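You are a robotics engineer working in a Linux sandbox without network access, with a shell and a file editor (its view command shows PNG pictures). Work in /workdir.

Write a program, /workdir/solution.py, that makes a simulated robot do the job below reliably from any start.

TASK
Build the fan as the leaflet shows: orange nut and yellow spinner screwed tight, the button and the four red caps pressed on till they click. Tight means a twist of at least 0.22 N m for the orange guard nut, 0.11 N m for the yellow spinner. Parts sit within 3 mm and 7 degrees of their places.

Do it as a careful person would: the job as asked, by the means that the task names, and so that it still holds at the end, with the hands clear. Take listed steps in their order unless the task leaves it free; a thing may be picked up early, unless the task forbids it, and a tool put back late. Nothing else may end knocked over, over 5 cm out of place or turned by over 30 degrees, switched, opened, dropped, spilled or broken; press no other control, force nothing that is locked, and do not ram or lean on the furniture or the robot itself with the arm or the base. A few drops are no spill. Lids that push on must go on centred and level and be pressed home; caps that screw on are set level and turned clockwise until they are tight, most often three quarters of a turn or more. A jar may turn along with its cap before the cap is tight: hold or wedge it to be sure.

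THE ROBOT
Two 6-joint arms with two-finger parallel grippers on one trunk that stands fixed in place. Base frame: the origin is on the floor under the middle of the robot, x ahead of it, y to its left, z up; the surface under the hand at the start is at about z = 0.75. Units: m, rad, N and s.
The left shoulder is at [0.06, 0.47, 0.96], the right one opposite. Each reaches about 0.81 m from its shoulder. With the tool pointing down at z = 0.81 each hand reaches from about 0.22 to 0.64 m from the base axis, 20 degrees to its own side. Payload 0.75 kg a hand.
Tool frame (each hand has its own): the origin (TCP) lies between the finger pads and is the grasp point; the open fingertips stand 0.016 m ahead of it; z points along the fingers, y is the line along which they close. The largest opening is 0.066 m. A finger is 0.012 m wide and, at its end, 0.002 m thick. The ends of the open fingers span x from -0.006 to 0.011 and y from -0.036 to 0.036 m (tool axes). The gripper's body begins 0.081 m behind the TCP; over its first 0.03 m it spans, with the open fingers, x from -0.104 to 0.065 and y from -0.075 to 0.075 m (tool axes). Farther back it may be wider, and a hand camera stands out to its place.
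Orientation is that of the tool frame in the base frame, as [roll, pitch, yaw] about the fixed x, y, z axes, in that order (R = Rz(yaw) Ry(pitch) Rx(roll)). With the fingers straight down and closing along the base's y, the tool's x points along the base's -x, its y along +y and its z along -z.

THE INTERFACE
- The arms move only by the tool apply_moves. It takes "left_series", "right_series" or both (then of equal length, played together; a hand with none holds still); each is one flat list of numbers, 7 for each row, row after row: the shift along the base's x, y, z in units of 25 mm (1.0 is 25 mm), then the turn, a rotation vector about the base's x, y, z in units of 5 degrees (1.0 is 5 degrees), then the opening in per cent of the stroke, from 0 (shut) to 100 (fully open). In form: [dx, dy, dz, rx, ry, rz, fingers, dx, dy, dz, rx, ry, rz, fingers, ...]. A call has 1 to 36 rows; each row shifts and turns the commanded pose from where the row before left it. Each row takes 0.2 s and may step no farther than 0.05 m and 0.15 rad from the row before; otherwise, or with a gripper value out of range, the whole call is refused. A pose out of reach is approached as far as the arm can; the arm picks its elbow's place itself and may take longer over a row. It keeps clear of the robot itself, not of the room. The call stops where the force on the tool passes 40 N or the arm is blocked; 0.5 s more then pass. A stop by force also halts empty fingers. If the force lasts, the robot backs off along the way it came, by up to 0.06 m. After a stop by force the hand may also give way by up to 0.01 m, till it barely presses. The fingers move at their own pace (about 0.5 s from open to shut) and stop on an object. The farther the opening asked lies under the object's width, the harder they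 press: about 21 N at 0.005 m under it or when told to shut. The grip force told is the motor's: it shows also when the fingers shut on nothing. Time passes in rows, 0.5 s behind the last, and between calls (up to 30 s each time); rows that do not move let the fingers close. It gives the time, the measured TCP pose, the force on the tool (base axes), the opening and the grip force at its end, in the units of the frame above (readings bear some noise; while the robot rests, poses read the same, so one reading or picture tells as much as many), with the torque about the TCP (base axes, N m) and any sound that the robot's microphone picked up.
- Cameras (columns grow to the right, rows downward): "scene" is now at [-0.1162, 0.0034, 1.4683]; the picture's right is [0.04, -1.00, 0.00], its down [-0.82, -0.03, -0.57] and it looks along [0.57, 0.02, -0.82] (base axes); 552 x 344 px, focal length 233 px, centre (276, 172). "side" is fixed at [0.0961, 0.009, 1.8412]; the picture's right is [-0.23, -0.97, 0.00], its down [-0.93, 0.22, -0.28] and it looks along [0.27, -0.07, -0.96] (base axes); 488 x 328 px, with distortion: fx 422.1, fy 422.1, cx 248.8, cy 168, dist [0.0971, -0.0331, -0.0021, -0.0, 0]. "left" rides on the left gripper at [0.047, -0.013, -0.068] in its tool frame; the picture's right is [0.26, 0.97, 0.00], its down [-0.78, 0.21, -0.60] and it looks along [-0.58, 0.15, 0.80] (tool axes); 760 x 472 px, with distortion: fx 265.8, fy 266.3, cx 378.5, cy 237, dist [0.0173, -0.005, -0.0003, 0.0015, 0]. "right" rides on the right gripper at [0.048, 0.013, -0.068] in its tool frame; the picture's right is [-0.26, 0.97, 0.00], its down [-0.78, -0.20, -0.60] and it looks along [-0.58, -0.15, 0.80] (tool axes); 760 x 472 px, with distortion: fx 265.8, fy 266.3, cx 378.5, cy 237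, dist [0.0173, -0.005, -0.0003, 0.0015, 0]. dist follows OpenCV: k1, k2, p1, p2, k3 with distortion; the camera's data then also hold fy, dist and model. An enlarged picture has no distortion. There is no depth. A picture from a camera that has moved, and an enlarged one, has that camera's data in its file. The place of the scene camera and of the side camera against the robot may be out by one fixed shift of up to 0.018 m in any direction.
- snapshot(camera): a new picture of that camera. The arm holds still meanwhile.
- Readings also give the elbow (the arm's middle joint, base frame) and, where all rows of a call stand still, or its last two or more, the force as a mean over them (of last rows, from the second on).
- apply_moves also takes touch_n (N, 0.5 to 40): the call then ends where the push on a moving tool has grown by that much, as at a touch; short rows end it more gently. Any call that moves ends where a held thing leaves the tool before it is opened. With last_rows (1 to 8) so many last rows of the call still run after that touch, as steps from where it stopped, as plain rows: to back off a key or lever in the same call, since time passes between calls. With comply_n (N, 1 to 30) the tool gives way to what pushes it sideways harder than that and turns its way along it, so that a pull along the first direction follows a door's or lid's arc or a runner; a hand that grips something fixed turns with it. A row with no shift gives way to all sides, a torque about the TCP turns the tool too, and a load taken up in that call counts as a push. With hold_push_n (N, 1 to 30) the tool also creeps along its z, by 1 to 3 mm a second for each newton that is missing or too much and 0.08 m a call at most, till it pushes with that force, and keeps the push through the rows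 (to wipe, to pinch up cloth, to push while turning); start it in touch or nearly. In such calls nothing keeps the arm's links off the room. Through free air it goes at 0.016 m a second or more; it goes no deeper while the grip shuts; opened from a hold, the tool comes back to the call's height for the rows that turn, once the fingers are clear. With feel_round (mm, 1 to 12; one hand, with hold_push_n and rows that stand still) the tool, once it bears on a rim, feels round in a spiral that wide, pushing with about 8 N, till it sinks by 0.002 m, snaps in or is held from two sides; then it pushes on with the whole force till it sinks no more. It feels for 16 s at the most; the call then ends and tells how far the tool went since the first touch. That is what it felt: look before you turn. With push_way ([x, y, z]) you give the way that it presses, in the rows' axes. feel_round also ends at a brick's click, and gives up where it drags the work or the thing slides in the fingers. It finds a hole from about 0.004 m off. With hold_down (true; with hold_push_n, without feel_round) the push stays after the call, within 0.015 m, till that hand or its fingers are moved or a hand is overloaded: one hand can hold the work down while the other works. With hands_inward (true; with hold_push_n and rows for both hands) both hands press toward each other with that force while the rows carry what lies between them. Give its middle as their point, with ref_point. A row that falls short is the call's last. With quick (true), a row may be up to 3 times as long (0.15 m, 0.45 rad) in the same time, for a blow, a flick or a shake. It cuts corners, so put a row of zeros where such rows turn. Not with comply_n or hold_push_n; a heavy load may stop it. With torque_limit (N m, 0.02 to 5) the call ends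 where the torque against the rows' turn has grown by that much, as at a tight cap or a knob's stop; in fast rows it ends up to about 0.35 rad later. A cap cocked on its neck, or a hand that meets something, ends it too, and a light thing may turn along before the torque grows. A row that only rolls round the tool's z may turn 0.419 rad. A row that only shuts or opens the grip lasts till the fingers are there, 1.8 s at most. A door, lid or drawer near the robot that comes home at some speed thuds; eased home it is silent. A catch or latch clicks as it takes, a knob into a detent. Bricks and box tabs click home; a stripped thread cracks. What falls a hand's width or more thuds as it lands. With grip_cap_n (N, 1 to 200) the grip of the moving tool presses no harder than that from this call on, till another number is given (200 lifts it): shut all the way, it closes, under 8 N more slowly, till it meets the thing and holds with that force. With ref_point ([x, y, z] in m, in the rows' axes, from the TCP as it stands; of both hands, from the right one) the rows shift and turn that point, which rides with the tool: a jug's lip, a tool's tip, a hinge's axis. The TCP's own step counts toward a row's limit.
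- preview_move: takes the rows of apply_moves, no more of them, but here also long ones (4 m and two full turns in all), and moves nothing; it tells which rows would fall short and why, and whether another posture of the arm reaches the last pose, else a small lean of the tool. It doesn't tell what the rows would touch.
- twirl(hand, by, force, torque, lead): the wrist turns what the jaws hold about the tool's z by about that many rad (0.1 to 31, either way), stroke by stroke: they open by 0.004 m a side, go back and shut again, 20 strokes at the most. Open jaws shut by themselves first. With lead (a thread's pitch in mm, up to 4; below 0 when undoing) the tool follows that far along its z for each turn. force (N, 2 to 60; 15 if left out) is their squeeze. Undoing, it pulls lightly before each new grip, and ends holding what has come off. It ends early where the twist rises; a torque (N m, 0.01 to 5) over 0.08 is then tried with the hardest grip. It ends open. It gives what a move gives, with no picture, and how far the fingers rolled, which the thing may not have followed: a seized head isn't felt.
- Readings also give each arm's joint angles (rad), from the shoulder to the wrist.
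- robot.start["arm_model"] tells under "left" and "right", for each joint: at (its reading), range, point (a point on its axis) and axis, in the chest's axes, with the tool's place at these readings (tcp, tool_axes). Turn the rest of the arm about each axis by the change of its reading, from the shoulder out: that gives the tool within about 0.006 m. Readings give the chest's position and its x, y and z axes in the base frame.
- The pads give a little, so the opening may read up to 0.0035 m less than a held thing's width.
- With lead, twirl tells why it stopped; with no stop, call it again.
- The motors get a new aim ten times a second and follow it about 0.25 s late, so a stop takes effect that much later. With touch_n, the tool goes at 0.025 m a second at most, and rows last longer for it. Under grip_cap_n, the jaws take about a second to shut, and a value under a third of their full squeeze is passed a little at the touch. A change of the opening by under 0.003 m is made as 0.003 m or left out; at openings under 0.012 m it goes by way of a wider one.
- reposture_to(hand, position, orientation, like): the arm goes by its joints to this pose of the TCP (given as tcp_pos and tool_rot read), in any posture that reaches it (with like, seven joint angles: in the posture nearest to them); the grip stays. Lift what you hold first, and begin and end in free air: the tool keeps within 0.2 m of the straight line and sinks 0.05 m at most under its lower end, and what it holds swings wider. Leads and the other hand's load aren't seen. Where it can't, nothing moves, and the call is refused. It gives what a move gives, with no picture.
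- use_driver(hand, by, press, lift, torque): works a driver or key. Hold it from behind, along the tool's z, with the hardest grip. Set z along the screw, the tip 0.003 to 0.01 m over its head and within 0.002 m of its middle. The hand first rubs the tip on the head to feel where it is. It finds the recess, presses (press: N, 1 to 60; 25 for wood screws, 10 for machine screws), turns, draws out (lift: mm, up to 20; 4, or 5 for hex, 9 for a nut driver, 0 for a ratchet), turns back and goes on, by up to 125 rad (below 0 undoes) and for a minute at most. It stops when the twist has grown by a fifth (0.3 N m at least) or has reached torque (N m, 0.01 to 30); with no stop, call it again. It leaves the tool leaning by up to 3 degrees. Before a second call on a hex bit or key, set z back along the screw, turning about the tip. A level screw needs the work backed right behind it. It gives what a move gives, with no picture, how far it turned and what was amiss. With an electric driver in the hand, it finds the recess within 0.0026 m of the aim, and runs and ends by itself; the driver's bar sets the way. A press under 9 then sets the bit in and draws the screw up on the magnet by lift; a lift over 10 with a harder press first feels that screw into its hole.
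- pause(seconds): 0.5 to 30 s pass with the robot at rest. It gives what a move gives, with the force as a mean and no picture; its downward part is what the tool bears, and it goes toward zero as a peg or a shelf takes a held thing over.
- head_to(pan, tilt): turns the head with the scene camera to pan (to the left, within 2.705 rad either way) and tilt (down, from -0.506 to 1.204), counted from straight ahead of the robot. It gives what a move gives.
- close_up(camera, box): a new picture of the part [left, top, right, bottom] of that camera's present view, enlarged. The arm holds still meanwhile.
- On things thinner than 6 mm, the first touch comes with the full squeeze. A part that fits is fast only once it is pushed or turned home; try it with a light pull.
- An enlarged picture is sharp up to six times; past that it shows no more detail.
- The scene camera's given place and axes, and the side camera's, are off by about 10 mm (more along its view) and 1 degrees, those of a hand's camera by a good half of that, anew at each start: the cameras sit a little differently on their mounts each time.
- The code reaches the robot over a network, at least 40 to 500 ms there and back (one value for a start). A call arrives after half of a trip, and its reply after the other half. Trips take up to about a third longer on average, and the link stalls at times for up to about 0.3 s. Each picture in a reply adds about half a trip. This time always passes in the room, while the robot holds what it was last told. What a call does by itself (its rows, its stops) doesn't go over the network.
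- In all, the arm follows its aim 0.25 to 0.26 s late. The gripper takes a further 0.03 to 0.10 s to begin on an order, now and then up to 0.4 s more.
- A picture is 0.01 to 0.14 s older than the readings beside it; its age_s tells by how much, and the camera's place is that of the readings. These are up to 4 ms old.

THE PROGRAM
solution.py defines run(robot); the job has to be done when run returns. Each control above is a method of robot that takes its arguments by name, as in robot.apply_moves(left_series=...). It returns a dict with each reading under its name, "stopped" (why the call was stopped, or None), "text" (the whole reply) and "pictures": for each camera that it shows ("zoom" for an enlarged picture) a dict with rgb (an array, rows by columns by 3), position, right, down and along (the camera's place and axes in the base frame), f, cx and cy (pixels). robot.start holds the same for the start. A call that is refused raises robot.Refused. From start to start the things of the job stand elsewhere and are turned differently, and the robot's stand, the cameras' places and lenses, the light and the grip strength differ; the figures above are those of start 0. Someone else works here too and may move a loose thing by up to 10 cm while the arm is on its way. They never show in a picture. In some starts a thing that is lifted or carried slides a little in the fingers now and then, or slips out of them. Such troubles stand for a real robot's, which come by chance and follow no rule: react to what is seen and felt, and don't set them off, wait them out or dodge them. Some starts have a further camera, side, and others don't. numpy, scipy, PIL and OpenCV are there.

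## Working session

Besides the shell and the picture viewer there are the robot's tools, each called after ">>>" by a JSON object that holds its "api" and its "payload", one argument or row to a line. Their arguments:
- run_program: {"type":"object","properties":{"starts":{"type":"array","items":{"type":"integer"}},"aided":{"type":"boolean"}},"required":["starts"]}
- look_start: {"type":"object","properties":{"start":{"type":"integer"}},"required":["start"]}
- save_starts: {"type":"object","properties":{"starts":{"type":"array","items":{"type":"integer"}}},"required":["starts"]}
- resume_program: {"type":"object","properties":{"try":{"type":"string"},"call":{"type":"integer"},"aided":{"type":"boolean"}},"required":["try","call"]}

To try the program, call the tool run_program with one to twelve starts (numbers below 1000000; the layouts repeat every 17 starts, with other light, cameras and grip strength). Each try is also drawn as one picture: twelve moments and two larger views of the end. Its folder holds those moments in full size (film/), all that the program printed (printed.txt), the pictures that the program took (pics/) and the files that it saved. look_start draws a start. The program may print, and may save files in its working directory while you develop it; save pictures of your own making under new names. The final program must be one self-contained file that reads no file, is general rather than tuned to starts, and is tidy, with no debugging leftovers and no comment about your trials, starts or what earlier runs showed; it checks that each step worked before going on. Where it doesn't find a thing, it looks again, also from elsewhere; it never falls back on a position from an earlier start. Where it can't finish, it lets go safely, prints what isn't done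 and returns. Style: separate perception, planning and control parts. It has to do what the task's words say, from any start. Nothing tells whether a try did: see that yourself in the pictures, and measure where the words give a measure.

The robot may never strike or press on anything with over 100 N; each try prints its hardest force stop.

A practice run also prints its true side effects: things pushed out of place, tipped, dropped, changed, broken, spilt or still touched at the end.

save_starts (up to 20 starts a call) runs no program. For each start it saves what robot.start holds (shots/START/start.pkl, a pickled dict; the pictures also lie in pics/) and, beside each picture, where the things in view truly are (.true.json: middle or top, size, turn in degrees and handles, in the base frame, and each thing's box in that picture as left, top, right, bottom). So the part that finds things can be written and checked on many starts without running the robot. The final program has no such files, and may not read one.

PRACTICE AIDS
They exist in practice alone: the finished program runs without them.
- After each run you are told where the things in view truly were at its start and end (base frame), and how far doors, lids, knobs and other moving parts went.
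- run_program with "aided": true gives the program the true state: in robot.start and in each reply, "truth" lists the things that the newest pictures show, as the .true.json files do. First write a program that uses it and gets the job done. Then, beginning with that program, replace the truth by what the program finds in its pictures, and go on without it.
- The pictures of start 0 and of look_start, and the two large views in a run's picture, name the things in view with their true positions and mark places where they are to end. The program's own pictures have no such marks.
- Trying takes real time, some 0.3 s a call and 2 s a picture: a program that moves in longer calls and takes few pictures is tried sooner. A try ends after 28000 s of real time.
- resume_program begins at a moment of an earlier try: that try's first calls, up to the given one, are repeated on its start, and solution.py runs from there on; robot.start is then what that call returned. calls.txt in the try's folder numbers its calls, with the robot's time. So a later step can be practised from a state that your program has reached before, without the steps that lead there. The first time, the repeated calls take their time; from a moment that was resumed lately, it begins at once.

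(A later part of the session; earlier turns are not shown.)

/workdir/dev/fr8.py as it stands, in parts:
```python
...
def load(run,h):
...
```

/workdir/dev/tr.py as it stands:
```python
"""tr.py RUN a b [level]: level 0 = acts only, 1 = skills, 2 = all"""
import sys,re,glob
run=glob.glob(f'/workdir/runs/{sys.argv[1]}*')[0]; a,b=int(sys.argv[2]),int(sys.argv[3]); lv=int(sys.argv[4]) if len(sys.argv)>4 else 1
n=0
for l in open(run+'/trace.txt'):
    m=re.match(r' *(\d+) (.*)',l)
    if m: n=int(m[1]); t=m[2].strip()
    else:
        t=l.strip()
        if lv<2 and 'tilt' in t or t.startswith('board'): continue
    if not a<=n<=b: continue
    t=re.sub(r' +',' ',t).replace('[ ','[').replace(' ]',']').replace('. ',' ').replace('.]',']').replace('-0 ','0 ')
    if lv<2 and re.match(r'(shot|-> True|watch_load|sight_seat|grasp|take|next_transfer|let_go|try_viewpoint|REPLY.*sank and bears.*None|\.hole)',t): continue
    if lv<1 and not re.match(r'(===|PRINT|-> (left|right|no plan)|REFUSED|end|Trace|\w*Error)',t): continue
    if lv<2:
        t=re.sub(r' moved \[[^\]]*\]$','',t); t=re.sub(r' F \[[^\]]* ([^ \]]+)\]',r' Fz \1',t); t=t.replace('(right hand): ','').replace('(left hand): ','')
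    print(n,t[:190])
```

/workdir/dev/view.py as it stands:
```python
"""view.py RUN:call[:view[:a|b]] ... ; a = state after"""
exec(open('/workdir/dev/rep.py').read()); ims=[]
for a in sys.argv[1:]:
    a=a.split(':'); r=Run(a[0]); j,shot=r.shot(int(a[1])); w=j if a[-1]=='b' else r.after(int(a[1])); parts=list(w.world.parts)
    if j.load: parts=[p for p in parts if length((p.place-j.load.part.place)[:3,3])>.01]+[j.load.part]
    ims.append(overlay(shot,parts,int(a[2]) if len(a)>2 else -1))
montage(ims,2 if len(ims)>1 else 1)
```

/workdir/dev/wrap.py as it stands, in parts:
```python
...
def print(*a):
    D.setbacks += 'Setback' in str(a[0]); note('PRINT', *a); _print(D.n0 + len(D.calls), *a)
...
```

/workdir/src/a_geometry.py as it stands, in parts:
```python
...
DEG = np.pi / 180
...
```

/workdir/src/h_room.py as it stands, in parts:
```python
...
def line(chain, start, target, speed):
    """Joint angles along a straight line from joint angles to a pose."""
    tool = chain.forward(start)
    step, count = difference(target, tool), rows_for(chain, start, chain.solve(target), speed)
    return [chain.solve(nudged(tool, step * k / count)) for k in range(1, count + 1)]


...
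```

>>> {"api": "run_program", "payload": {
  "starts": [0,2,5],
  "aided": true
}}

```text
start 0: the program ran to its end; ended at 1274 s after 809 calls; force stops 0; side effects: none; picture: runs/054_start0/film.png
truly, at the start (base frame, m): fan foot with motor middle [0.523, -0.029, 0.835], turned -69.0 degrees; rear guard middle [0.5, 0.31, 0.785], turned -90.0 degrees; blue propeller middle [0.37, 0.165, 0.771], turned -90.0 degrees; front guard middle [0.471, -0.379, 0.785], turned -17.0 degrees; black push button middle [0.455, -0.199, 0.766], turned 150.0 degrees; orange guard nut middle [0.57, -0.19, 0.764], turned 85.0 degrees; yellow spinner middle [0.291, -0.168, 0.768], turned 87.0 degrees; red guard cap middle [0.275, -0.148, 0.758], turned 86.0 degrees; red guard cap middle [0.311, -0.371, 0.766], turned 111.0 degrees; red guard cap middle [0.39, -0.234, 0.766], turned 35.0 degrees; red guard cap middle [0.314, -0.29, 0.766], turned 68.0 degrees; fan parts board middle [0.445, 0.01, 0.754], turned -90.0 degrees; desk fan leaflet middle [0.766, 0.008, 0.883], turned -95.0 degrees
truly, at the end (base frame, m): fan foot with motor middle [0.367, -0.05, 0.835], turned -69.0 degrees; rear guard middle [0.395, -0.041, 0.88], turned -70.0 degrees; blue propeller middle [0.394, -0.041, 0.888], turned -23.0 degrees; front guard middle [0.386, -0.045, 0.93], turned 111.0 degrees; black push button middle [0.301, -0.076, 0.788], turned -68.0 degrees; orange guard nut middle [0.395, -0.041, 0.862], turned 116.0 degrees; yellow spinner middle [0.395, -0.041, 0.913], turned 99.0 degrees; red guard cap middle [0.275, -0.148, 0.758], turned 88.0 degrees; red guard cap middle [0.311, -0.37, 0.766], turned 111.0 degrees; red guard cap middle [0.39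, -0.233, 0.766], turned 35.0 degrees; red guard cap middle [0.314, -0.289, 0.766], turned 68.0 degrees; clothes peg jaw middle [0.5, -0.679, 0.86], turned to -0.0 degrees (shut 0.0, open 18.0); clothes peg middle [0.511, -0.679, 0.86], turned -89.0 degrees; clothes peg jaw middle [0.538, -0.679, 0.86], turned to -0.0 degrees (shut 0.0, open 18.0); clothes peg middle [0.549, -0.679, 0.86], turned -92.0 degrees; clothes peg jaw middle [0.583, -0.68, 0.86], turned to -0.0 degrees (shut 0.0, open 18.0)
truly, parts that move: clothes peg jaw turns from 0 (shut) to 18 (open) degrees: -0 at the start, -0 to -0 on the way, -0 at the end; clothes peg jaw turns from 0 (shut) to 18 (open) degrees: -0 at the start, -0 to -0 on the way, -0 at the end; clothes peg jaw turns from 0 (shut) to 18 (open) degrees: -0 at the start, -0 to -0 on the way, -0 at the end; clothes peg jaw turns from 0 (shut) to 18 (open) degrees: -0 at the start, -0 to -0 on the way, -0 at the end
716 Setback: the fan is not where it was.
776 Setback: the fan is not where it was.
809 Setback: the fan is nowhere to be seen.
halted
calls 809 cpu 137 wall 999

start 2: the program ran to its end; ended at 877 s after 580 calls; force stops 0; side effects: none; picture: runs/054_start2/film.png
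truly, at the start (base frame, m): fan foot with motor middle [0.506, 0.161, 0.835], turned -90.0 degrees; rear guard middle [0.55, 0.46, 0.785], turned -90.0 degrees; blue propeller middle [0.42, 0.315, 0.771], turned -90.0 degrees; front guard middle [0.573, -0.183, 0.785], turned 72.0 degrees; black push button middle [0.328, -0.122, 0.762], turned -11.0 degrees; orange guard nut middle [0.554, -0.015, 0.764], turned 88.0 degrees; yellow spinner middle [0.451, -0.019, 0.768], turned 38.0 degrees; red guard cap middle [0.368, 0.051, 0.766], turned 97.0 degrees; red guard cap middle [0.354, -0.255, 0.759], turned -13.0 degrees; red guard cap middle [0.422, -0.144, 0.766], turned 178.0 degrees; red guard cap middle [0.428, -0.237, 0.766], turned -65.0 degrees; fan parts board middle [0.495, 0.16, 0.754], turned -90.0 degrees
truly, at the end (base frame, m): fan foot with motor middle [0.382, -0.047, 0.835], turned -113.0 degrees; rear guard middle [0.408, -0.059, 0.879], turned -23.0 degrees; blue propeller middle [0.437, 0.011, 0.909], turned 163.0 degrees; front guard middle [0.573, -0.183, 0.785], turned 72.0 degrees; black push button middle [0.318, -0.021, 0.786], turned 72.0 degrees; orange guard nut middle [0.409, -0.06, 0.862], turned 137.0 degrees; yellow spinner middle [0.615, 0.266, 0.768], turned 65.0 degrees; red guard cap middle [0.554, 0.306, 0.766], turned 141.0 degrees; red guard cap middle [0.354, -0.255, 0.759], turned -13.0 degrees; red guard cap middle [0.373, -0.198, 0.766], turned 178.0 degrees; red guard cap middle [0.428, -0.237, 0.766], turned -65.0 degrees; clothes peg jaw middle [0.55, -0.529, 0.86], turned to -0.0 degrees (shut 0.0, open 18.0); clothes peg middle [0.561, -0.529, 0.86], turned -89.0 degrees; clothes peg middle [0.549, -0.618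, 0.86], turned -85.0 degrees; clothes peg jaw middle [0.588, -0.529, 0.86], turned to -0.0 degrees (shut 0.0, open 18.0); clothes peg middle [0.599, -0.529, 0.86], turned -92.0 degrees
truly, parts that move: clothes peg jaw turns from 0 (shut) to 18 (open) degrees: -0 at the start, -0 to -0 on the way, -0 at the end; clothes peg jaw turns from 0 (shut) to 18 (open) degrees: -0 at the start, -0 to -0 on the way, -0 at the end; clothes peg jaw turns from 0 (shut) to 18 (open) degrees: -0 at the start, -0 to -0 on the way, -0 at the end; clothes peg jaw turns from 0 (shut) to 18 (open) degrees: -0 at the start, -0 to -0 on the way, -0 at the end; clothes peg jaw turns from 0 (shut) to 18 (open) degrees: -0 at the start, -0 to -0 on the way, -0 at the end; tumble dryer water tank slides from 0 (shut) to 200 (open) mm: 0 at the start, 0 to 0 on the way, 0 at the end
511 Setback: the left arm stopped: stopped in row 34 (left hand): the held thing left the tool; the commanded pose is now the measured one.
546 Setback: the propeller is nowhere to be seen.
580 Setback: the propeller is nowhere to be seen.
halted
calls 580 cpu 103 wall 695

start 5: the program ran to its end; ended at 507 s after 307 calls; force stops 0; side effects: none; picture: runs/054_start5/film.png
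truly, at the start (base frame, m): fan foot with motor middle [0.53, 0.045, 0.835], turned -88.0 degrees; rear guard middle [0.6, 0.36, 0.785], turned -90.0 degrees; blue propeller middle [0.47, 0.215, 0.771], turned -90.0 degrees; front guard middle [0.6, -0.24, 0.785], turned -90.0 degrees; black push button middle [0.412, -0.086, 0.766], turned 163.0 degrees; orange guard nut middle [0.67, -0.108, 0.764], turned 105.0 degrees; yellow spinner middle [0.572, -0.115, 0.768], turned -73.0 degrees; red guard cap middle [0.396, -0.299, 0.766], turned 127.0 degrees; red guard cap middle [0.439, -0.306, 0.766], turned 59.0 degrees; red guard cap middle [0.486, -0.261, 0.766], turned -147.0 degrees; red guard cap middle [0.474, -0.204, 0.766], turned 80.0 degrees; fan parts board middle [0.545, 0.06, 0.754], turned -90.0 degrees
truly, at the end (base frame, m): fan foot with motor middle [0.432, -0.111, 0.835], turned -67.0 degrees; rear guard middle [0.459, -0.101, 0.879], turned -69.0 degrees; blue propeller middle [0.47, 0.215, 0.771], turned -90.0 degrees; front guard middle [0.61, -0.395, 0.783], turned -74.0 degrees; black push button middle [0.368, -0.14, 0.786], turned -123.0 degrees; orange guard nut middle [0.59, -0.227, 0.764], turned 30.0 degrees; yellow spinner middle [0.428, -0.256, 0.768], turned 2.0 degrees; red guard cap middle [0.396, -0.299, 0.766], turned 127.0 degrees; red guard cap middle [0.439, -0.306, 0.766], turned 59.0 degrees; red guard cap middle [0.486, -0.261, 0.766], turned -147.0 degrees; red guard cap middle [0.474, -0.204, 0.766], turned 80.0 degrees; clothes peg middle [0.611, -0.629, 0.86], turned -89.0 degrees; clothes peg jaw middle [0.638, -0.629, 0.86], turned to -0.0 degrees (shut 0.0, open 18.0); clothes peg middle [0.649, -0.629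, 0.86], turned -92.0 degrees; clothes peg jaw middle [0.683, -0.63, 0.86], turned to -0.0 degrees (shut 0.0, open 18.0); clothes peg middle [0.693, -0.629, 0.86], turned -91.0 degrees
truly, parts that move: clothes peg jaw turns from 0 (shut) to 18 (open) degrees: -0 at the start, -0 to -0 on the way, -0 at the end; clothes peg jaw turns from 0 (shut) to 18 (open) degrees: -0 at the start, -0 to -0 on the way, -0 at the end; clothes peg jaw turns from 0 (shut) to 18 (open) degrees: -0 at the start, -0 to -0 on the way, -0 at the end; clothes peg jaw turns from 0 (shut) to 18 (open) degrees: -0 at the start, -0 to -0 on the way, -0 at the end; tumble dryer water tank slides from 0 (shut) to 200 (open) mm: 0 at the start, 0 to 0 on the way, 0 at the end; clothes peg jaw turns from 0 (shut) to 18 (open) degrees: -0 at the start, -0 to -0 on the way, -0 at the end
293 Setback: the right hand finds no free way.
300 Setback: the right hand finds no free way.
307 Setback: the right hand finds no free way.
halted
calls 307 cpu 64 wall 380
```

```bash
cd /workdir && python dev/tr.py 054_start0 58 810 0 | cut -c1-160 | grep -v '==='; python dev/tr.py 054_start0 400 720 1 | grep -v 'creep left\|run_down\|shut \|-> False' | cut -c1-150 | awk '/spinner|front guard|tighten|twist|push|PRINT|^71/' | head -70
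```

```text
66 -> right button [459.4 -193.4 757.4] tilt 0.0 yaw 0.0 err [4.4 5.6 -0.1] tilt 0 tilt -8 cost 0.2 step 0 (46s)
104 -> right cap [281.2 -142.3 750.7] tilt 24.5 yaw -161.4 err [7.2 2.1 0.9] tilt 90 tilt -22 cost 1.6 to [469.2 -219.6 757]
111 -> right foot [554.3 -12.1 757] tilt 0.3 yaw -158.0 err [3.9 5.6 -0.2] tilt 0 tilt 28 cost 1.8 to [388.1 -41.4 757]
145 -> left rear guard [496.2 316.7 757.5] tilt 0.1 yaw 1.1 err [-3.8 6.7 -0.1] tilt 0 tilt 0 cost 0.1 step 1
183 -> right nut [574.9 -182.7 757.1] tilt 0.1 yaw -0.0 err [4.9 7.3 0.1] tilt 0 tilt 8 cost 0.0 step 2
462 -> left propeller [368.7 169.1 756.8] tilt 0.2 yaw -0.9 err [-1.3 3.1 -0.2] tilt 0 tilt 15 cost 0.6 step 3
491 -> right spinner [294.6 -165.3 757] tilt 0.0 yaw 0.0 err [3.5 1.7 -0.5] tilt 0 tilt -28 cost 2.1 step 4
694 -> right front guard [478.3 -372.7 758.3] tilt 0.2 yaw 73.8 err [7.2 5.4 1.3] tilt 0 tilt 8 cost 1.0 step 5
716 PRINT Setback: the fan is not where it was.
744 -> right front guard [479.1 -372.2 758.5] tilt 0.1 yaw 70.8 err [7.1 5.9 1.5] tilt 0 tilt 15 cost 1.2 step 5 (53s)
776 PRINT Setback: the fan is not where it was.
809 PRINT Setback: the fan is nowhere to be seen.
809 end cpu 137 wall 999
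426 tighten right nut 0.1076
486 push 4.0 3.0 {} moved [0.5 0 -39.5 -0.7 -0.4 -0.1] Fz 5.3 []
491 -> right spinner [294.6 -165.3 757] tilt 0.0 yaw 0.0 err [3.5 1.7 -0.5] tilt 0 tilt -28 cost 2.1 step 4
496 .s 0.86/285 spinner [294.9 -163.3 756.9] tilt 0.4 yaw -0.0 err [4 3.8 -0.6] tilt 0
496  0.83/276 spinner [294.8 -163.3 755.9] tilt 1.5 yaw -1.0 err [3.8 4 -1.6] tilt 0
507  0.91/363 spinner [295.5 -163.5 799.1] tilt 2.2 yaw 1.8 err [3.3 3.8 -4.4] tilt 4
507 bring_home spinner
511  0.84/335 spinner [394.5 -34.5 942.5] tilt 3.0 yaw -133.7 err [2.9 7.1 -7] tilt 2
511  0.83/331 spinner [394.2 -34.8 942.7] tilt 3.1 yaw -132.7 err [2.8 7 -6.8] tilt 2
513 insert spinner [0 0 0]
519  0.82/331 spinner [393.9 -34.4 925.8] tilt 1.1 yaw 27.1 err [0.8 5.4 -4.7] tilt 3
519  0.81/320 spinner [394.3 -33.5 925.9] tilt 5.3 yaw 26.7 err [0.9 5.6 -4.6] tilt 3
523 push 4.0 0.4 {'feel_round': 4.0} moved [0.4 -1 -11 0.6 -0.5 -1.6] Fz -4.3 ['[-0.0005, -0.0015, -0.0051]']
527 height_on_seat spinner
529  0.81/320 spinner [392.9 -34.7 901.2] tilt 3.0 yaw -159.1 err [0.3 6.2 -7.3] tilt 0
529 screw_on spinner
529 centre_over right spinner
548 centre_over right spinner
560 tighten right spinner 0.1001
625 centre_over right spinner
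675 tighten right spinner 0.1148
692 height_on_seat spinner
694  0.73/239 spinner [397.3 -35.1 899.4] tilt 0.8 yaw -157.8 err [2.2 6.1 -3] tilt 0
694 -> right front guard [478.3 -372.7 758.3] tilt 0.2 yaw 73.8 err [7.2 5.4 1.3] tilt 0 tilt 8 cost 1.0 step 5
696  0.61/255 front guard [478.1 -372.1 758.6] tilt 0.2 yaw 73.8 err [7 6 1.6] tilt 0
696  0.61/254 front guard [478.1 -372.1 758.6] tilt 0.2 yaw 73.8 err [7 6 1.6] tilt 0
705  0.66/203 front guard [476.8 -373.3 804.4] tilt 0.0 yaw 73.8 err [6.8 6.7 1.4] tilt 0
705  0.66/203 front guard [476.8 -373.3 804.4] tilt 0.0 yaw 73.8 err [6.8 6.7 1.4] tilt 0
705 bring_home front guard
707  0.66/202 front guard [397.8 -37.5 957.5] tilt 0.9 yaw 110.3 err [1.7 6 -1.5] tilt 1
707  0.66/202 front guard [397.8 -37.5 957.5] tilt 0.9 yaw 110.3 err [1.7 6 -1.5] tilt 1
708 insert front guard [0 0 0]
716  0.66/188 front guard [397.9 -35.5 916.6] tilt 0.1 yaw 110.5 err [1.9 5.5 -1.4] tilt 0
716  0.66/188 front guard [397.9 -35.5 916.6] tilt 0.1 yaw 110.5 err [1.9 5.5 -1.4] tilt 0
716 -> held [9 0.1 62.1] [-7.9 -0.1 -56.8] o 38.5
716  0.09/18 rear guard [396.3 -33.7 851] tilt 0.1 yaw -158.7 err [1.3 7.3 -0.2] tilt 0
716  0.05/12 rear guard [417.3 -20.7 850.4] tilt 0.1 yaw -166.5 err [22.3 20.3 -2.2] tilt 0
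716  0.07/16 rear guard [453.2 2.1 851.7] tilt 0.1 yaw 166.2 err [58.3 43 -0.9] tilt 0
716 PRINT Setback: the fan is not where it was.
716 recover
719 === act 17 cpu 75 wall 842
719 put_back
719 set_down [478.1 -372.1 758.6] [0.2 -0.3 62.8]
```

View /workdir/runs/054_start0/film.png

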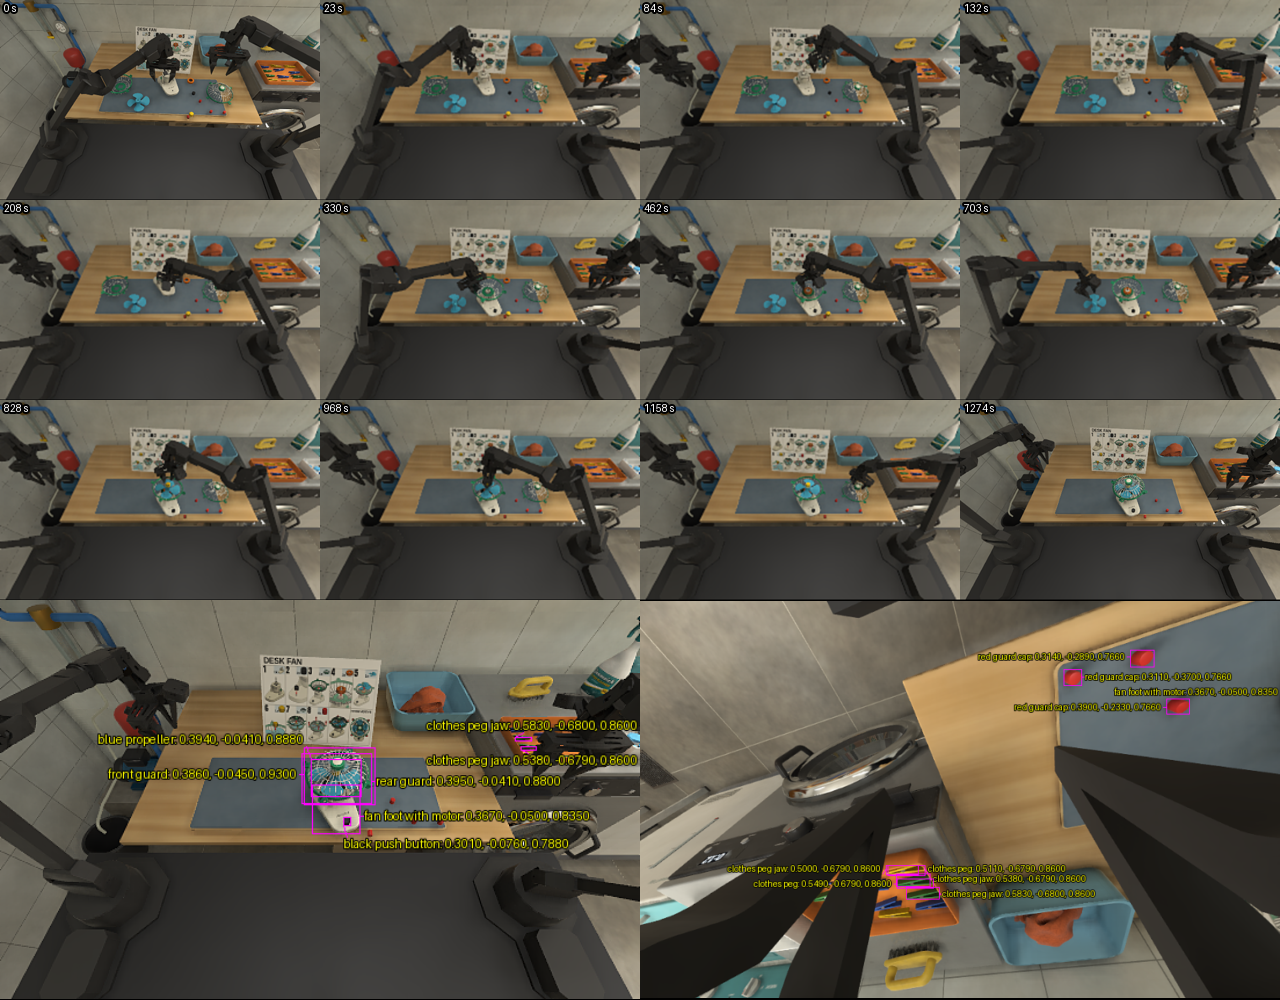

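```bash
cd /workdir && python dev/tr.py 054_start0 215 462 1 | grep -v 'creep left\|run_down\|shut ' | cut -c1-120 | head -60; python dev/tr.py 054_start0 529 694 1 | grep -v 'creep left\|run_down\|shut ' | cut -c1-120; python dev/tr.py 054_start0 744 776 1 | grep -v 'creep left' | cut -c1-150 | tail -12; python dev/view.py 054_start0:707:0 054_start0:707:1 054_start0:716:0:b 054_start0:716:1:b
```

```text
218 === act 9 cpu 66 wall 312
218 height_on_seat nut
220  0.91/493 rear guard [392.4 -38.9 851] tilt 0.3 yaw -154.1 err [2.4 5.2 -1.6] tilt 0
220  0.99/550 nut [392.2 -39.2 858.9] tilt 0.9 yaw -154.7 err [2.2 4.9 -2.1] tilt 0
220 -> 0.0048
220 screw_on nut
220 centre_over right nut
224  0.89/445 rear guard [392.6 -38 850.9] tilt 0.7 yaw -154.6 err [2.3 6.1 -1.7] tilt 0
230 -> [392.3 -38 876.5]
236 -> False twist 0.13 q6 2.58
244 -> False twist 0.13 q6 2.60
252 -> False twist 0.16 q6 2.60
254 centre_over right nut
257  0.92/465 rear guard [392.8 -37.9 851.2] tilt 0.6 yaw -154.5 err [1.6 6.3 -1.4] tilt 0
263 -> [392.6 -37.7 876.8]
270 tighten right nut 0.0959
332 -> False twist 0.16 q6 2.52
334 centre_over right nut
337  0.90/450 rear guard [393.1 -36.1 851.2] tilt 0.7 yaw -156.3 err [1.7 4.9 -1.4] tilt 0
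342 -> [392.8 -36.1 876.8]
348 centre_over right nut
351  0.87/440 rear guard [393.2 -35.2 850.8] tilt 0.7 yaw -157.0 err [1.8 5.9 -1.8] tilt 0
357 -> [392.9 -35.1 876.4]
358 tighten right nut 0.1076
415 -> False twist 0.14 q6 2.50
423 -> False twist 0.16 q6 2.59
426 tighten right nut 0.1076
460 === act 10 cpu 68 wall 583
460 height_on_seat nut
462  0.98/607 rear guard [393.9 -34.1 850.9] tilt 0.5 yaw -158.5 err [2.9 6.1 -1.7] tilt 0
462  0.94/422 nut [393.9 -34.6 853] tilt 1.0 yaw -159.4 err [2.9 5.5 -2] tilt 0
462 -> -0.0010
462 === act 11 cpu 68 wall 585
462 -> left propeller [368.7 169.1 756.8] tilt 0.2 yaw -0.9 err [-1.3 3.1 -0.2] tilt 0 tilt 15 cost 0.6 step 3
529  0.98/451 rear guard [394 -34.3 851.4] tilt 0.5 yaw -158.8 err [1.7 5.7 -1.2] tilt 0
529  0.81/320 spinner [392.9 -34.7 901.2] tilt 3.0 yaw -159.1 err [0.3 6.2 -7.3] tilt 0
529 -> -0.0002
529 screw_on spinner
529 centre_over right spinner
534  0.98/364 rear guard [395.1 -34.4 850.9] tilt 0.5 yaw -158.5 err [3 5.8 -1.7] tilt 0
543 -> [394.9 -33.8 923.4]
548 centre_over right spinner
551  0.99/364 rear guard [395.4 -34.6 851] tilt 0.5 yaw -158.3 err [2.3 5.6 -1.6] tilt 0
559 -> [395.2 -34 923.7]
560 tighten right spinner 0.1001
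615 -> False twist 0.12 q6 2.51
623 -> False twist 0.11 q6 2.59
625 centre_over right spinner
628  0.99/362 rear guard [395.6 -33.8 850.8] tilt 0.3 yaw -158.8 err [2.5 6.2 -1.8] tilt 0
634 -> [395.2 -33.7 923.7]
640 -> False twist 0.12 q6 2.58
648 -> False twist 0.14 q6 2.60
656 -> False twist 0.11 q6 2.59
664 -> False twist 0.15 q6 2.59
672 -> False twist 0.17 q6 2.59
675 tighten right spinner 0.1148
692 === act 15 cpu 73 wall 817
692 height_on_seat spinner
694  0.93/364 rear guard [397.5 -35.2 849] tilt 0.7 yaw -159.3 err [2.6 5.5 -3.5] tilt 0
694  0.73/239 spinner [397.3 -35.1 899.4] tilt 0.8 yaw -157.8 err [2.2 6.1 -3] tilt 0
694 -> -0.0004
694 === act 16 cpu 73 wall 819
694 -> right front guard [478.3 -372.7 758.3] tilt 0.2 yaw 73.8 err [7.2 5.4 1.3] tilt 0 tilt 8 cost 1.0 step 5
769  0.48/13 rear guard [393.8 -40.3 852.6] tilt 0.1 yaw -156.3 err [-1.2 0.8 -0] tilt 0
771 push 4.0 0.4 {'feel_round': 4.0} moved [-1.9 2.7 -37.5 1.9 -1.3 -0.1] Fz 1.8 ['[-0.0014, 0.0032, -0.0056]']
771 -> -0.0271
775 === act 20 cpu 134 wall 963
775 height_on_seat front guard
776  0.01/2 rear guard [394.5 -39.8 852.1] tilt 0.1 yaw -142.7 err [-0.6 1.2 21.5] tilt 0
776  0.00/0 rear guard [396.3 -37.8 852] tilt 0.0 yaw -157.4 err [1.3 3.2 -0.6] tilt 0
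776  0.00/0 rear guard [396.3 -37.8 852] tilt 0.0 yaw -157.7 err [1.3 3.2 -0.6] tilt 0
776 PRINT Setback: the fan is not where it was.
776 recover
776 === act 21 cpu 134 wall 964
776 surveyTraceback (most recent call last):
  File "/workdir/dev/view.py", line 6, in <module>
    ims.append(overlay(shot,parts,int(a[2]) if len(a)>2 else -1))
               ~~~~~~~^^^^^^^^^^^^^^^^^^^^^^^^^^^^^^^^^^^^^^^^^^
  File "<string>", line 24, in overlay
IndexError: list index out of range
```

View /workdir/tmp/m.png

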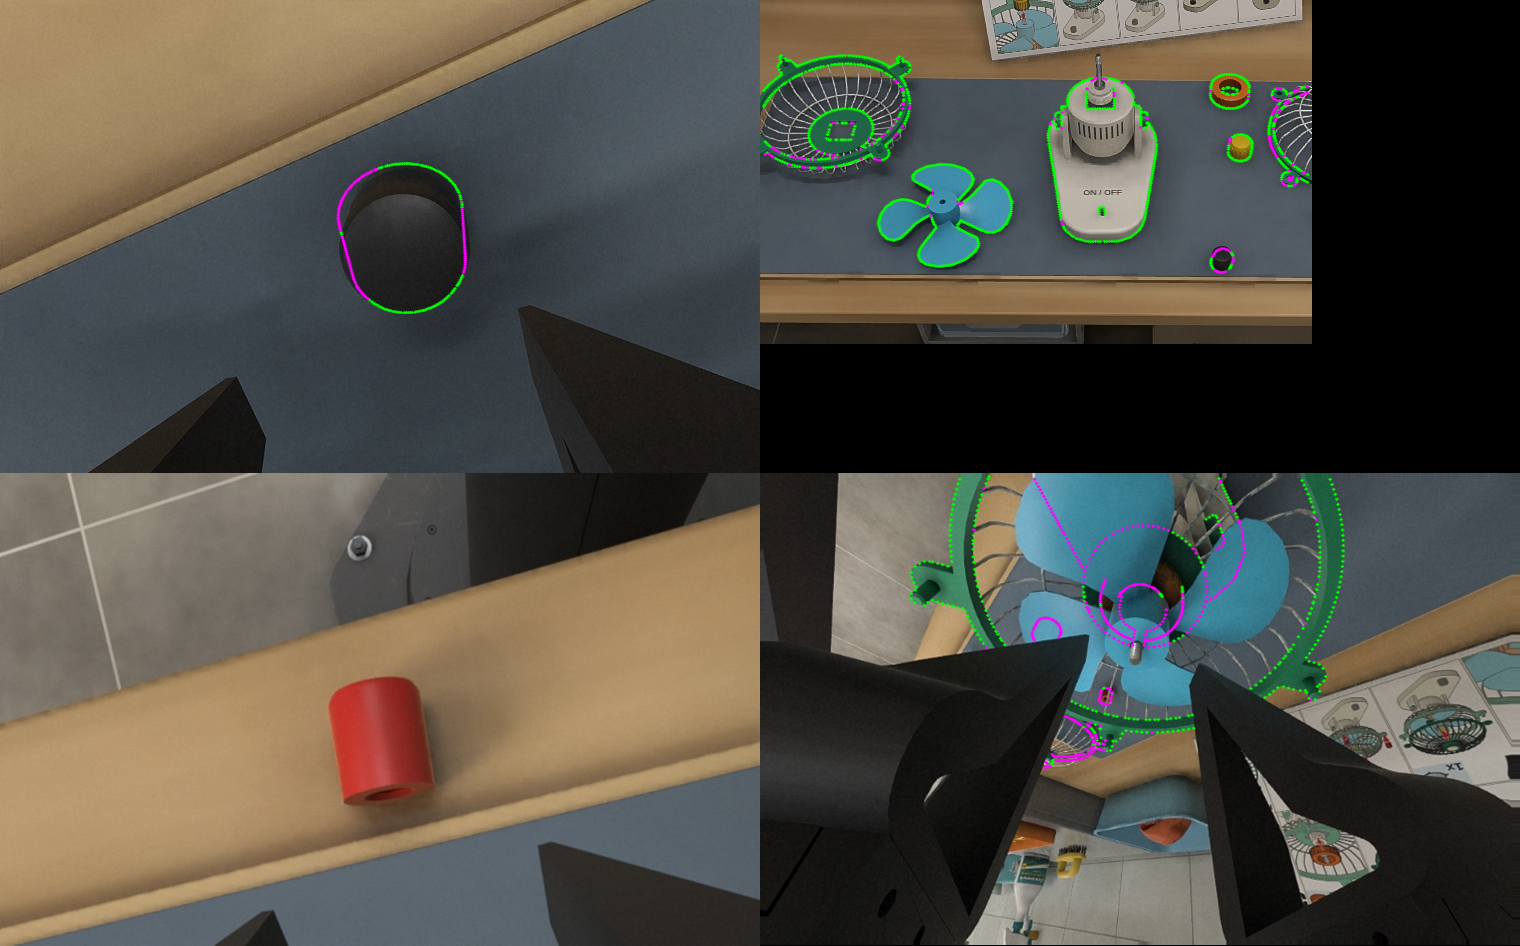

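```bash
cd /workdir && python dev/view.py 054_start0:707:0 054_start0:716:0:b 054_start0:696:0 054_start0:776:0:b; python dev/tr.py 054_start0 700 716 2 | cut -c1-170
```

```text
701 creep left 0.7 miss [1.5 0.7 -0.4] turn [0 0 -0.1] F [-2.3 -0.2 2.7]
702 shut 38.5 moved [-0.5 -0.3 -0.1]
702 -> True
704 watch_load
705 shot 65 right 1
705  0.66/203 front guard [476.8 -373.3 804.4] tilt 0.0 yaw 73.8 err [6.8 6.7 1.4] tilt 0 moved [-0.6 -0.1 0.3 0.2 0.1 0.1]
705  0.66/203 front guard [476.8 -373.3 804.4] tilt 0.0 yaw 73.8 err [6.8 6.7 1.4] tilt 0 moved [-0.6 -0.1 0.3 0.2 0.1 0.1]
705 -> held [8.9 0.1 62.1] [-7.8 0 -56.8] o 38.5
705 -> True
705 bring_home front guard
706 sight_seat front guard
706 watch_load
707 shot 66 right 1
707  0.66/202 front guard [397.8 -37.5 957.5] tilt 0.9 yaw 110.3 err [1.7 6 -1.5] tilt 1 moved [0 0 0 0 0 -0.1]
707  0.66/202 front guard [397.8 -37.5 957.5] tilt 0.9 yaw 110.3 err [1.7 6 -1.5] tilt 1 moved [0 0 0 0 0 -0.1]
707 -> held [9 0.1 62.1] [-7.8 0 -56.8] o 38.5
707  0.47/117 rear guard [397.5 -35 847.7] tilt 0.3 yaw -158.8 err [2.5 6.1 -4.5] tilt 0 moved [0 0.2 -4.3 -0.3 0 0.3]
708 insert front guard [0 0 0]
715 creep left 0.1 miss [0.1 0.6 -0.1] turn [-0.4 0.1 0.2] F [10.3 14.2 2.5]
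715 sight_seat front guard
715 watch_load
716 shot 67 right 1
716  0.66/188 front guard [397.9 -35.5 916.6] tilt 0.1 yaw 110.5 err [1.9 5.5 -1.4] tilt 0 moved [0 0 0 0 0 -0]
716  0.66/188 front guard [397.9 -35.5 916.6] tilt 0.1 yaw 110.5 err [1.9 5.5 -1.4] tilt 0 moved [0 0 0 0 0 -0]
716 -> held [9 0.1 62.1] [-7.9 -0.1 -56.8] o 38.5
716  0.09/18 rear guard [396.3 -33.7 851] tilt 0.1 yaw -158.7 err [1.3 7.3 -0.2] tilt 0 moved [-1.2 1.3 -1 0 0 -0.9]
716  0.05/12 rear guard [417.3 -20.7 850.4] tilt 0.1 yaw -166.5 err [22.3 20.3 -2.2] tilt 0 moved [-5.2 -5.7 -1.6 0.1 0 -5.2]
716  0.07/16 rear guard [453.2 2.1 851.7] tilt 0.1 yaw 166.2 err [58.3 43 -0.9] tilt 0 moved [3.2 -2.9 -0.3 0.1 0.1 -1.3]
716 PRINT Setback: the fan is not where it was.
716 recover
```

View /workdir/tmp/m.png

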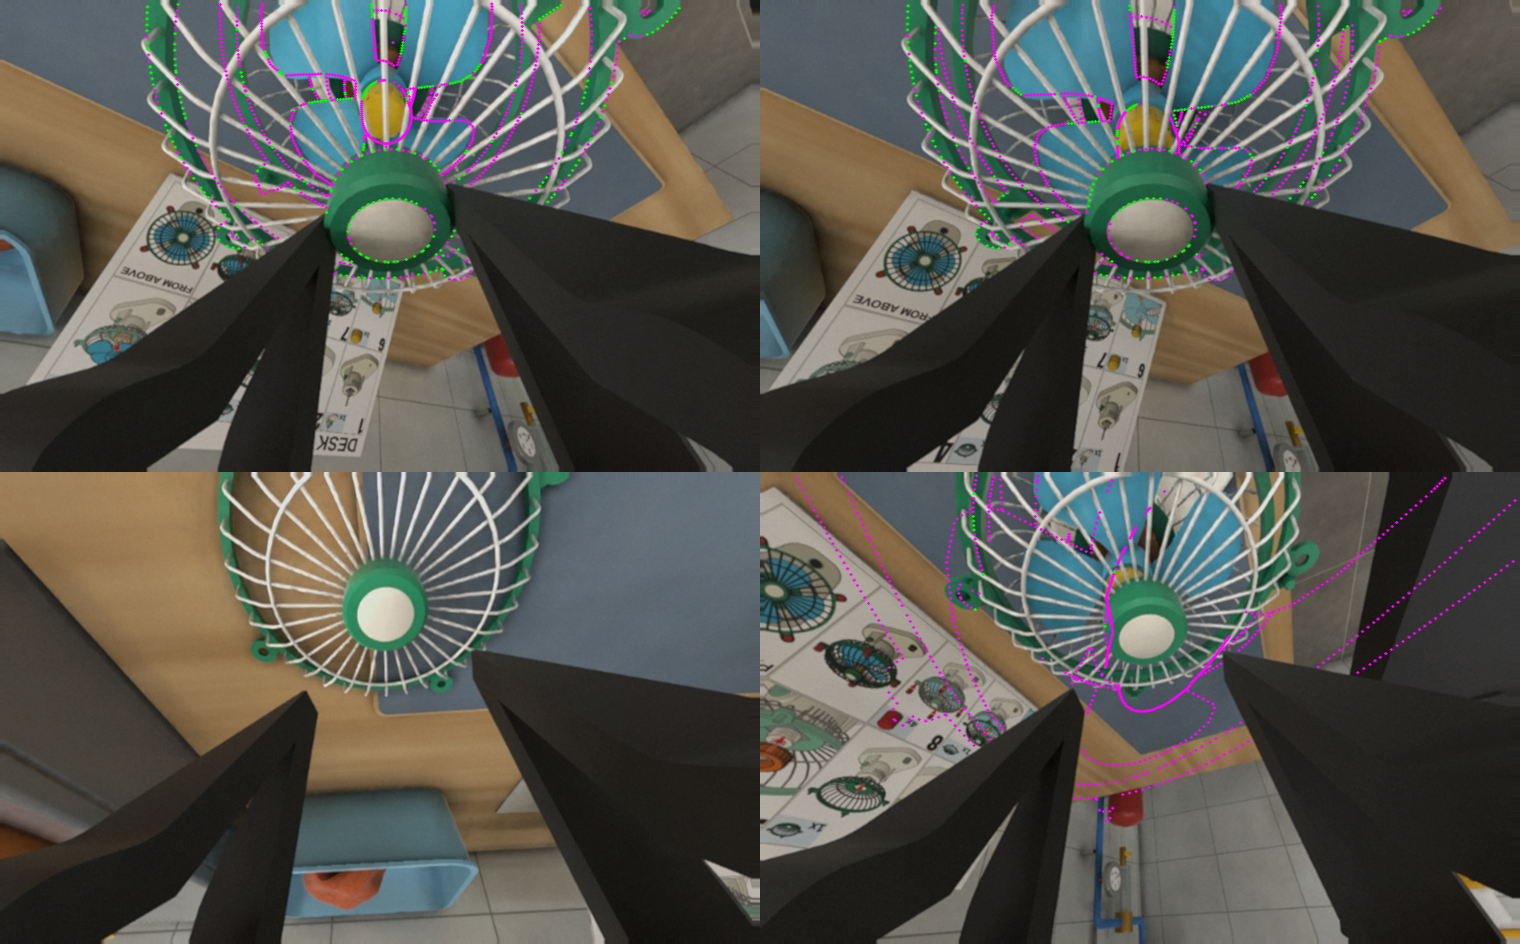

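```bash
cd /workdir && python dev/tr.py 054_start0 756 776 2 | cut -c1-190; python - <<'E'
import pickle
L=pickle.load(open('/workdir/runs/054_start0/log.pkl','rb'))
for i in (769,770):
    n,k,r=L['calls'][i]; print(n,{a:b for a,b in k.items() if 'series' not in a},r['text'][:600])
E
```

```text
756 watch_load
757 shot 74 right 1
757  0.66/201 front guard [478.7 -372.2 804.1] tilt 0.2 yaw 70.6 err [6.6 6.7 1.1] tilt 0 moved [0.5 -0.1 0.2 0.2 0 -0.1]
757  0.66/200 front guard [478.7 -372.2 804.1] tilt 0.2 yaw 70.6 err [6.7 6.7 1.1] tilt 0 moved [0.5 -0.1 0.2 0.2 0 -0.1]
757 -> held [17.5 0.3 60.2] [-15.2 -0.3 -55.2] o 38.5
757 -> True
757 bring_home front guard
758 sight_seat front guard
758 watch_load
759 shot 75 right 1
759  0.63/196 front guard [404.1 -35.1 1001.7] tilt 4.2 yaw -156.5 err [2.2 6 -1.4] tilt 4 moved [0.3 0.1 -3.7 0.1 -0.2 2.4]
759  0.63/197 front guard [404.1 -35.1 1001.7] tilt 4.2 yaw -156.5 err [2.2 6 -1.4] tilt 4 moved [0.3 0.1 -3.7 0.1 -0.2 2.4]
759 -> held [18.5 0.3 63.8] [-15 -0.2 -55.3] o 38.5
759  0.02/4 rear guard [400.9 -28 852.4] tilt 0.0 yaw -155.9 err [5.9 13 4] tilt 0 moved [0.3 1 0.4 0 0 -0.6]
759  0.46/75 rear guard [397 -35.5 851.2] tilt 0.2 yaw -158.9 err [2 5.6 -1.4] tilt 0 moved [1.4 1 -0.8 -0.2 -0.1 -0.2]
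760 insert front guard [0 0 0]
768 creep left 23.0 miss [-1.3 1.1 -23] turn [-0.3 0.6 0.2] F [2.4 3.4 3.8]
768 sight_seat front guard
768 watch_load
769 shot 76 right 1
769  0.64/154 front guard [395.6 -36.4 954.8] tilt 0.8 yaw -159.0 err [2.2 5.5 -1.2] tilt 1 moved [0 0.1 -0.1 0 0 0.1]
769  0.64/153 front guard [395.6 -36.4 954.8] tilt 0.8 yaw -159.0 err [2.2 5.5 -1.2] tilt 1 moved [0 0.1 -0.1 0 0 0.1]
769 -> held [18.4 0.3 63.9] [-14.9 -0.3 -55.3] o 38.5
769  0.03/5 rear guard [396.5 -36.2 851.7] tilt 0.2 yaw -149.9 err [1.6 5 8.3] tilt 0 moved [-0.5 -0.6 -0.3 -0.2 0.1 1.7]
769  0.48/13 rear guard [393.8 -40.3 852.6] tilt 0.1 yaw -156.3 err [-1.2 0.8 -0] tilt 0 moved [-0.8 -2.2 0.6 -0.1 0 2.2]
770 creep left -4.3 miss [-4.9 -1.3 4.3] turn [0.6 -0.4 1.7] F [10.3 12.6 2.5]
771 REPLY 2 (right hand): it sank and bears again, or is held from two sides; None
771 push 4.0 0.4 {'feel_round': 4.0} moved [-1.9 2.7 -37.5 1.9 -1.3 -0.1] F [2.2 3.2 1.8] ['[-0.0014, 0.0032, -0.0056]']
771 -> -0.0271
771 let_go right 0.0480
775 === act 20 cpu 134 wall 963
775 height_on_seat front guard
776 shot 77 right 1
776  0.01/2 rear guard [394.5 -39.8 852.1] tilt 0.1 yaw -142.7 err [-0.6 1.2 21.5] tilt 0 moved [0.7 0.4 0.1 0 -0.1 0.9]
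776  0.00/0 rear guard [396.3 -37.8 852] tilt 0.0 yaw -157.4 err [1.3 3.2 -0.6] tilt 0 moved [0 0 0 0 0 -0]
776  0.00/0 rear guard [396.3 -37.8 852] tilt 0.0 yaw -157.7 err [1.3 3.2 -0.6] tilt 0 moved [0 0 0 0 0 -0]
776 PRINT Setback: the fan is not where it was.
776 recover
776 === act 21 cpu 134 wall 964
776 survey
apply_moves {} time_s: 1186.3
left_tcp_pos: [0.2898, 0.5022, 1.0486]
left_tool_rot: [3.106, 0.044, -3.135]
left_ft_force: [-0.2, 0.6, 0.0]
left_torque: [-0.01, 0.02, -0.01]
left_opening: 0.0399
left_finger_force: 0.0
left_joint angles: [-0.113, -0.452, 0.0, 2.049, -0.031, 1.499, -0.105]
left_elbow: [-0.0171, 0.4612, 1.256]
right_tcp_pos: [0.3898, -0.049, 1.0006]
right_tool_rot: [-3.114, 0.199, -1.729]
right_ft_force: [10.3, 12.6, 2.5]
right_torque: [-0.16, 0.04, -0.1]
right_opening: 0.0385
right_finger_force: 20.8
right_joint angles: [0.878, 0.51, 0.0, 1.051, 0.077, 1.398, -0.539]
right_elbow: [0.187, -0.317
apply_moves {'hold_push_n': 4.0, 'push_way': [-0.0, -0.0, -1.0], 'feel_round': 4.0} time_s: 1194.7
left_tcp_pos: [0.2898, 0.5022, 1.0486]
left_tool_rot: [3.106, 0.044, -3.135]
left_ft_force: [0.3, 0.0, -0.2]
left_mean force: [-0.07, -0.05, -0.02]
left_torque: [0.0, -0.01, -0.01]
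left_opening: 0.0399
left_finger_force: 0.1
left_joint angles: [-0.113, -0.452, 0.0, 2.049, -0.031, 1.499, -0.105]
left_elbow: [-0.0171, 0.4612, 1.256]
right_tcp_pos: [0.3873, -0.0461, 0.9628]
right_tool_rot: [-3.096, 0.234, -1.718]
right_ft_force: [2.2, 3.2, 1.8]
right_mean force: [5.0, 6.1, 4.59]
right_torque: [-0.24, -0.09, -0.02]
right_opening: 0.0385
right_finger_force: 21.0
right_joint angles: [
```

```bash
cd /workdir && cat > dev/twist.py <<'E'
"""twist.py RUN: twist after each roll"""
exec(open('/workdir/dev/off.py').read())
L=pickle.load(open(glob.glob(f'/workdir/runs/{sys.argv[1]}*')[0]+'/log.pkl','rb')); line=[]; grip=None
for i,(n,k,r) in enumerate(L['calls']):
    for side in ('left','right'):
        s=k.get(side+'_series')
        if not s: continue
        s=np.array(s).reshape(-1,7)
        if 'grip_cap_n' in k: grip=k['grip_cap_n']
        if np.abs(s[:,:3]).max()==0 and np.abs(s[:,3:6]).max()>0:
            R=Rotation.from_euler('xyz',r[side+'_tool_rot']).as_matrix(); a=(s[:,3:6].sum(0)*5*DEG)@R[:,2]
            if a<-1: print(first,' '.join(line)); line=[]; continue
            if not line: first=i+L['n0']
            line.append(('o' if s[0,6]>0 else '' if grip<100 else 'H')+'%.0f'%(-100*R[:,2]@r[side+'_torque']))
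        elif line and 'grip_cap_n' not in k and np.abs(s[:,:3]).max()>0: print(first,' '.join(line),'|'); line=[]
E
python dev/twist.py 054_start0; python dev/twist.py 054_start2;  python dev/twist.py 053_start0
```

```text
230 o10 16 17 16 13
238 o7 14 14 15 13
246 o16 14 18 17 16
263 o9 17 18
269 o13 H12 H18 H14 H17 H14 H15 H17 H16 H19 H18 H15 H17 H16 H14 H19 H21 H15 H17 H20 H17 H15 H13 H18 H15 H14 H13 H16 H16 H14 H21 H13 H16 H17 H15 H18 H16 H16 H17 H12 H17 H16 H14 H14 H14 H13 H14 H17 H18 H17 H19 H21 H20 H17 H19 H16 H17 H16 H12 H17 H16 H16
342 o11 15 19
357 o14 H19 H14 H19 H19 H15 H18 H16 H17 H16 H19 H17 H19 H15 H17 H16 H15 H16 H16 H16 H13 H12 H18 H17 H15 H16 H18 H17 H17 H15 H18 H17 H18 H19 H16 H20 H15 H16 H14 H16 H12 H13 H16 H20 H15 H13 H20 H15 H12 H17 H15 H16 H12 H15 H14 H14 H14
417 o11 11 12 16 16
425 o8 H16 H19 H15 H11 H17 H18 H21 H13 H18 H17 H15 H15 H19 H21 H22 H23 H23 H26 H33 H29 H30 H29 H30 H38 H38 H38 H43 H46 H50 |
543 o9 19
559 o11 H10 H19 H15 H11 H14 H14 H13 H13 H14 H16 H17 H15 H18 H18 H14 H16 H14 H14 H11 H15 H14 H16 H15 H16 H16 H18 H14 H15 H15 H18 H13 H12 H15 H12 H14 H14 H16 H13 H14 H13 H16 H14 H17 H20 H15 H15 H14 H16 H14 H15 H16 H15 H16 H12
617 o12 13 12 14 11
634 o11 14 14 12 12
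642 o17 15 14 14 14
650 o11 17 15 13 11
658 o14 12 14 11 15
666 o11 11 13 12 17
674 o12 H12 H14 H13 H18 H23 H21 H23 H12 H33 H32 H33 H35 |
351 o11 9 10 14 14
359 o6 12 11 15 13
367 o7 9 11 11 13
375 o9 12 15 16
382 o11 H11 H11 H18 H22 H16 H14 H13 H13 H15 H14 H14 H12 H12 H11 H14 H17 H15 H17 H13 H14 H15 H17 H12 H18 H16 H11 H12 H15 H12 H15 H16 H13 H19 H14 H17 H9 H14 H17 H18 H10 H18 H14 H12 H14 H13 H14 H20 H16 H14 H10 H12 H11 H12 H17 H17 H19 H13 H18 H14 H14
446 o6 12 11 11 12
454 o8 13 13 12 14
471 o7 11 16
477 o10 H22 H22 H24 H29 H32 H33 H36 H40 H41 H44 H43 H49 |
277 o14 13 14 18 13
294 o18 15 13 15 17
302 o15 12 16 17 14
310 o14 16 13 12 14
318 o10 20 16 15 15
326 o14 18 15 14 15
343 o11 16 19 13 11
351 o13 14 24
357 o12 H36 H41 H41 H39 H40 H24 H21 H45 H52 |
```

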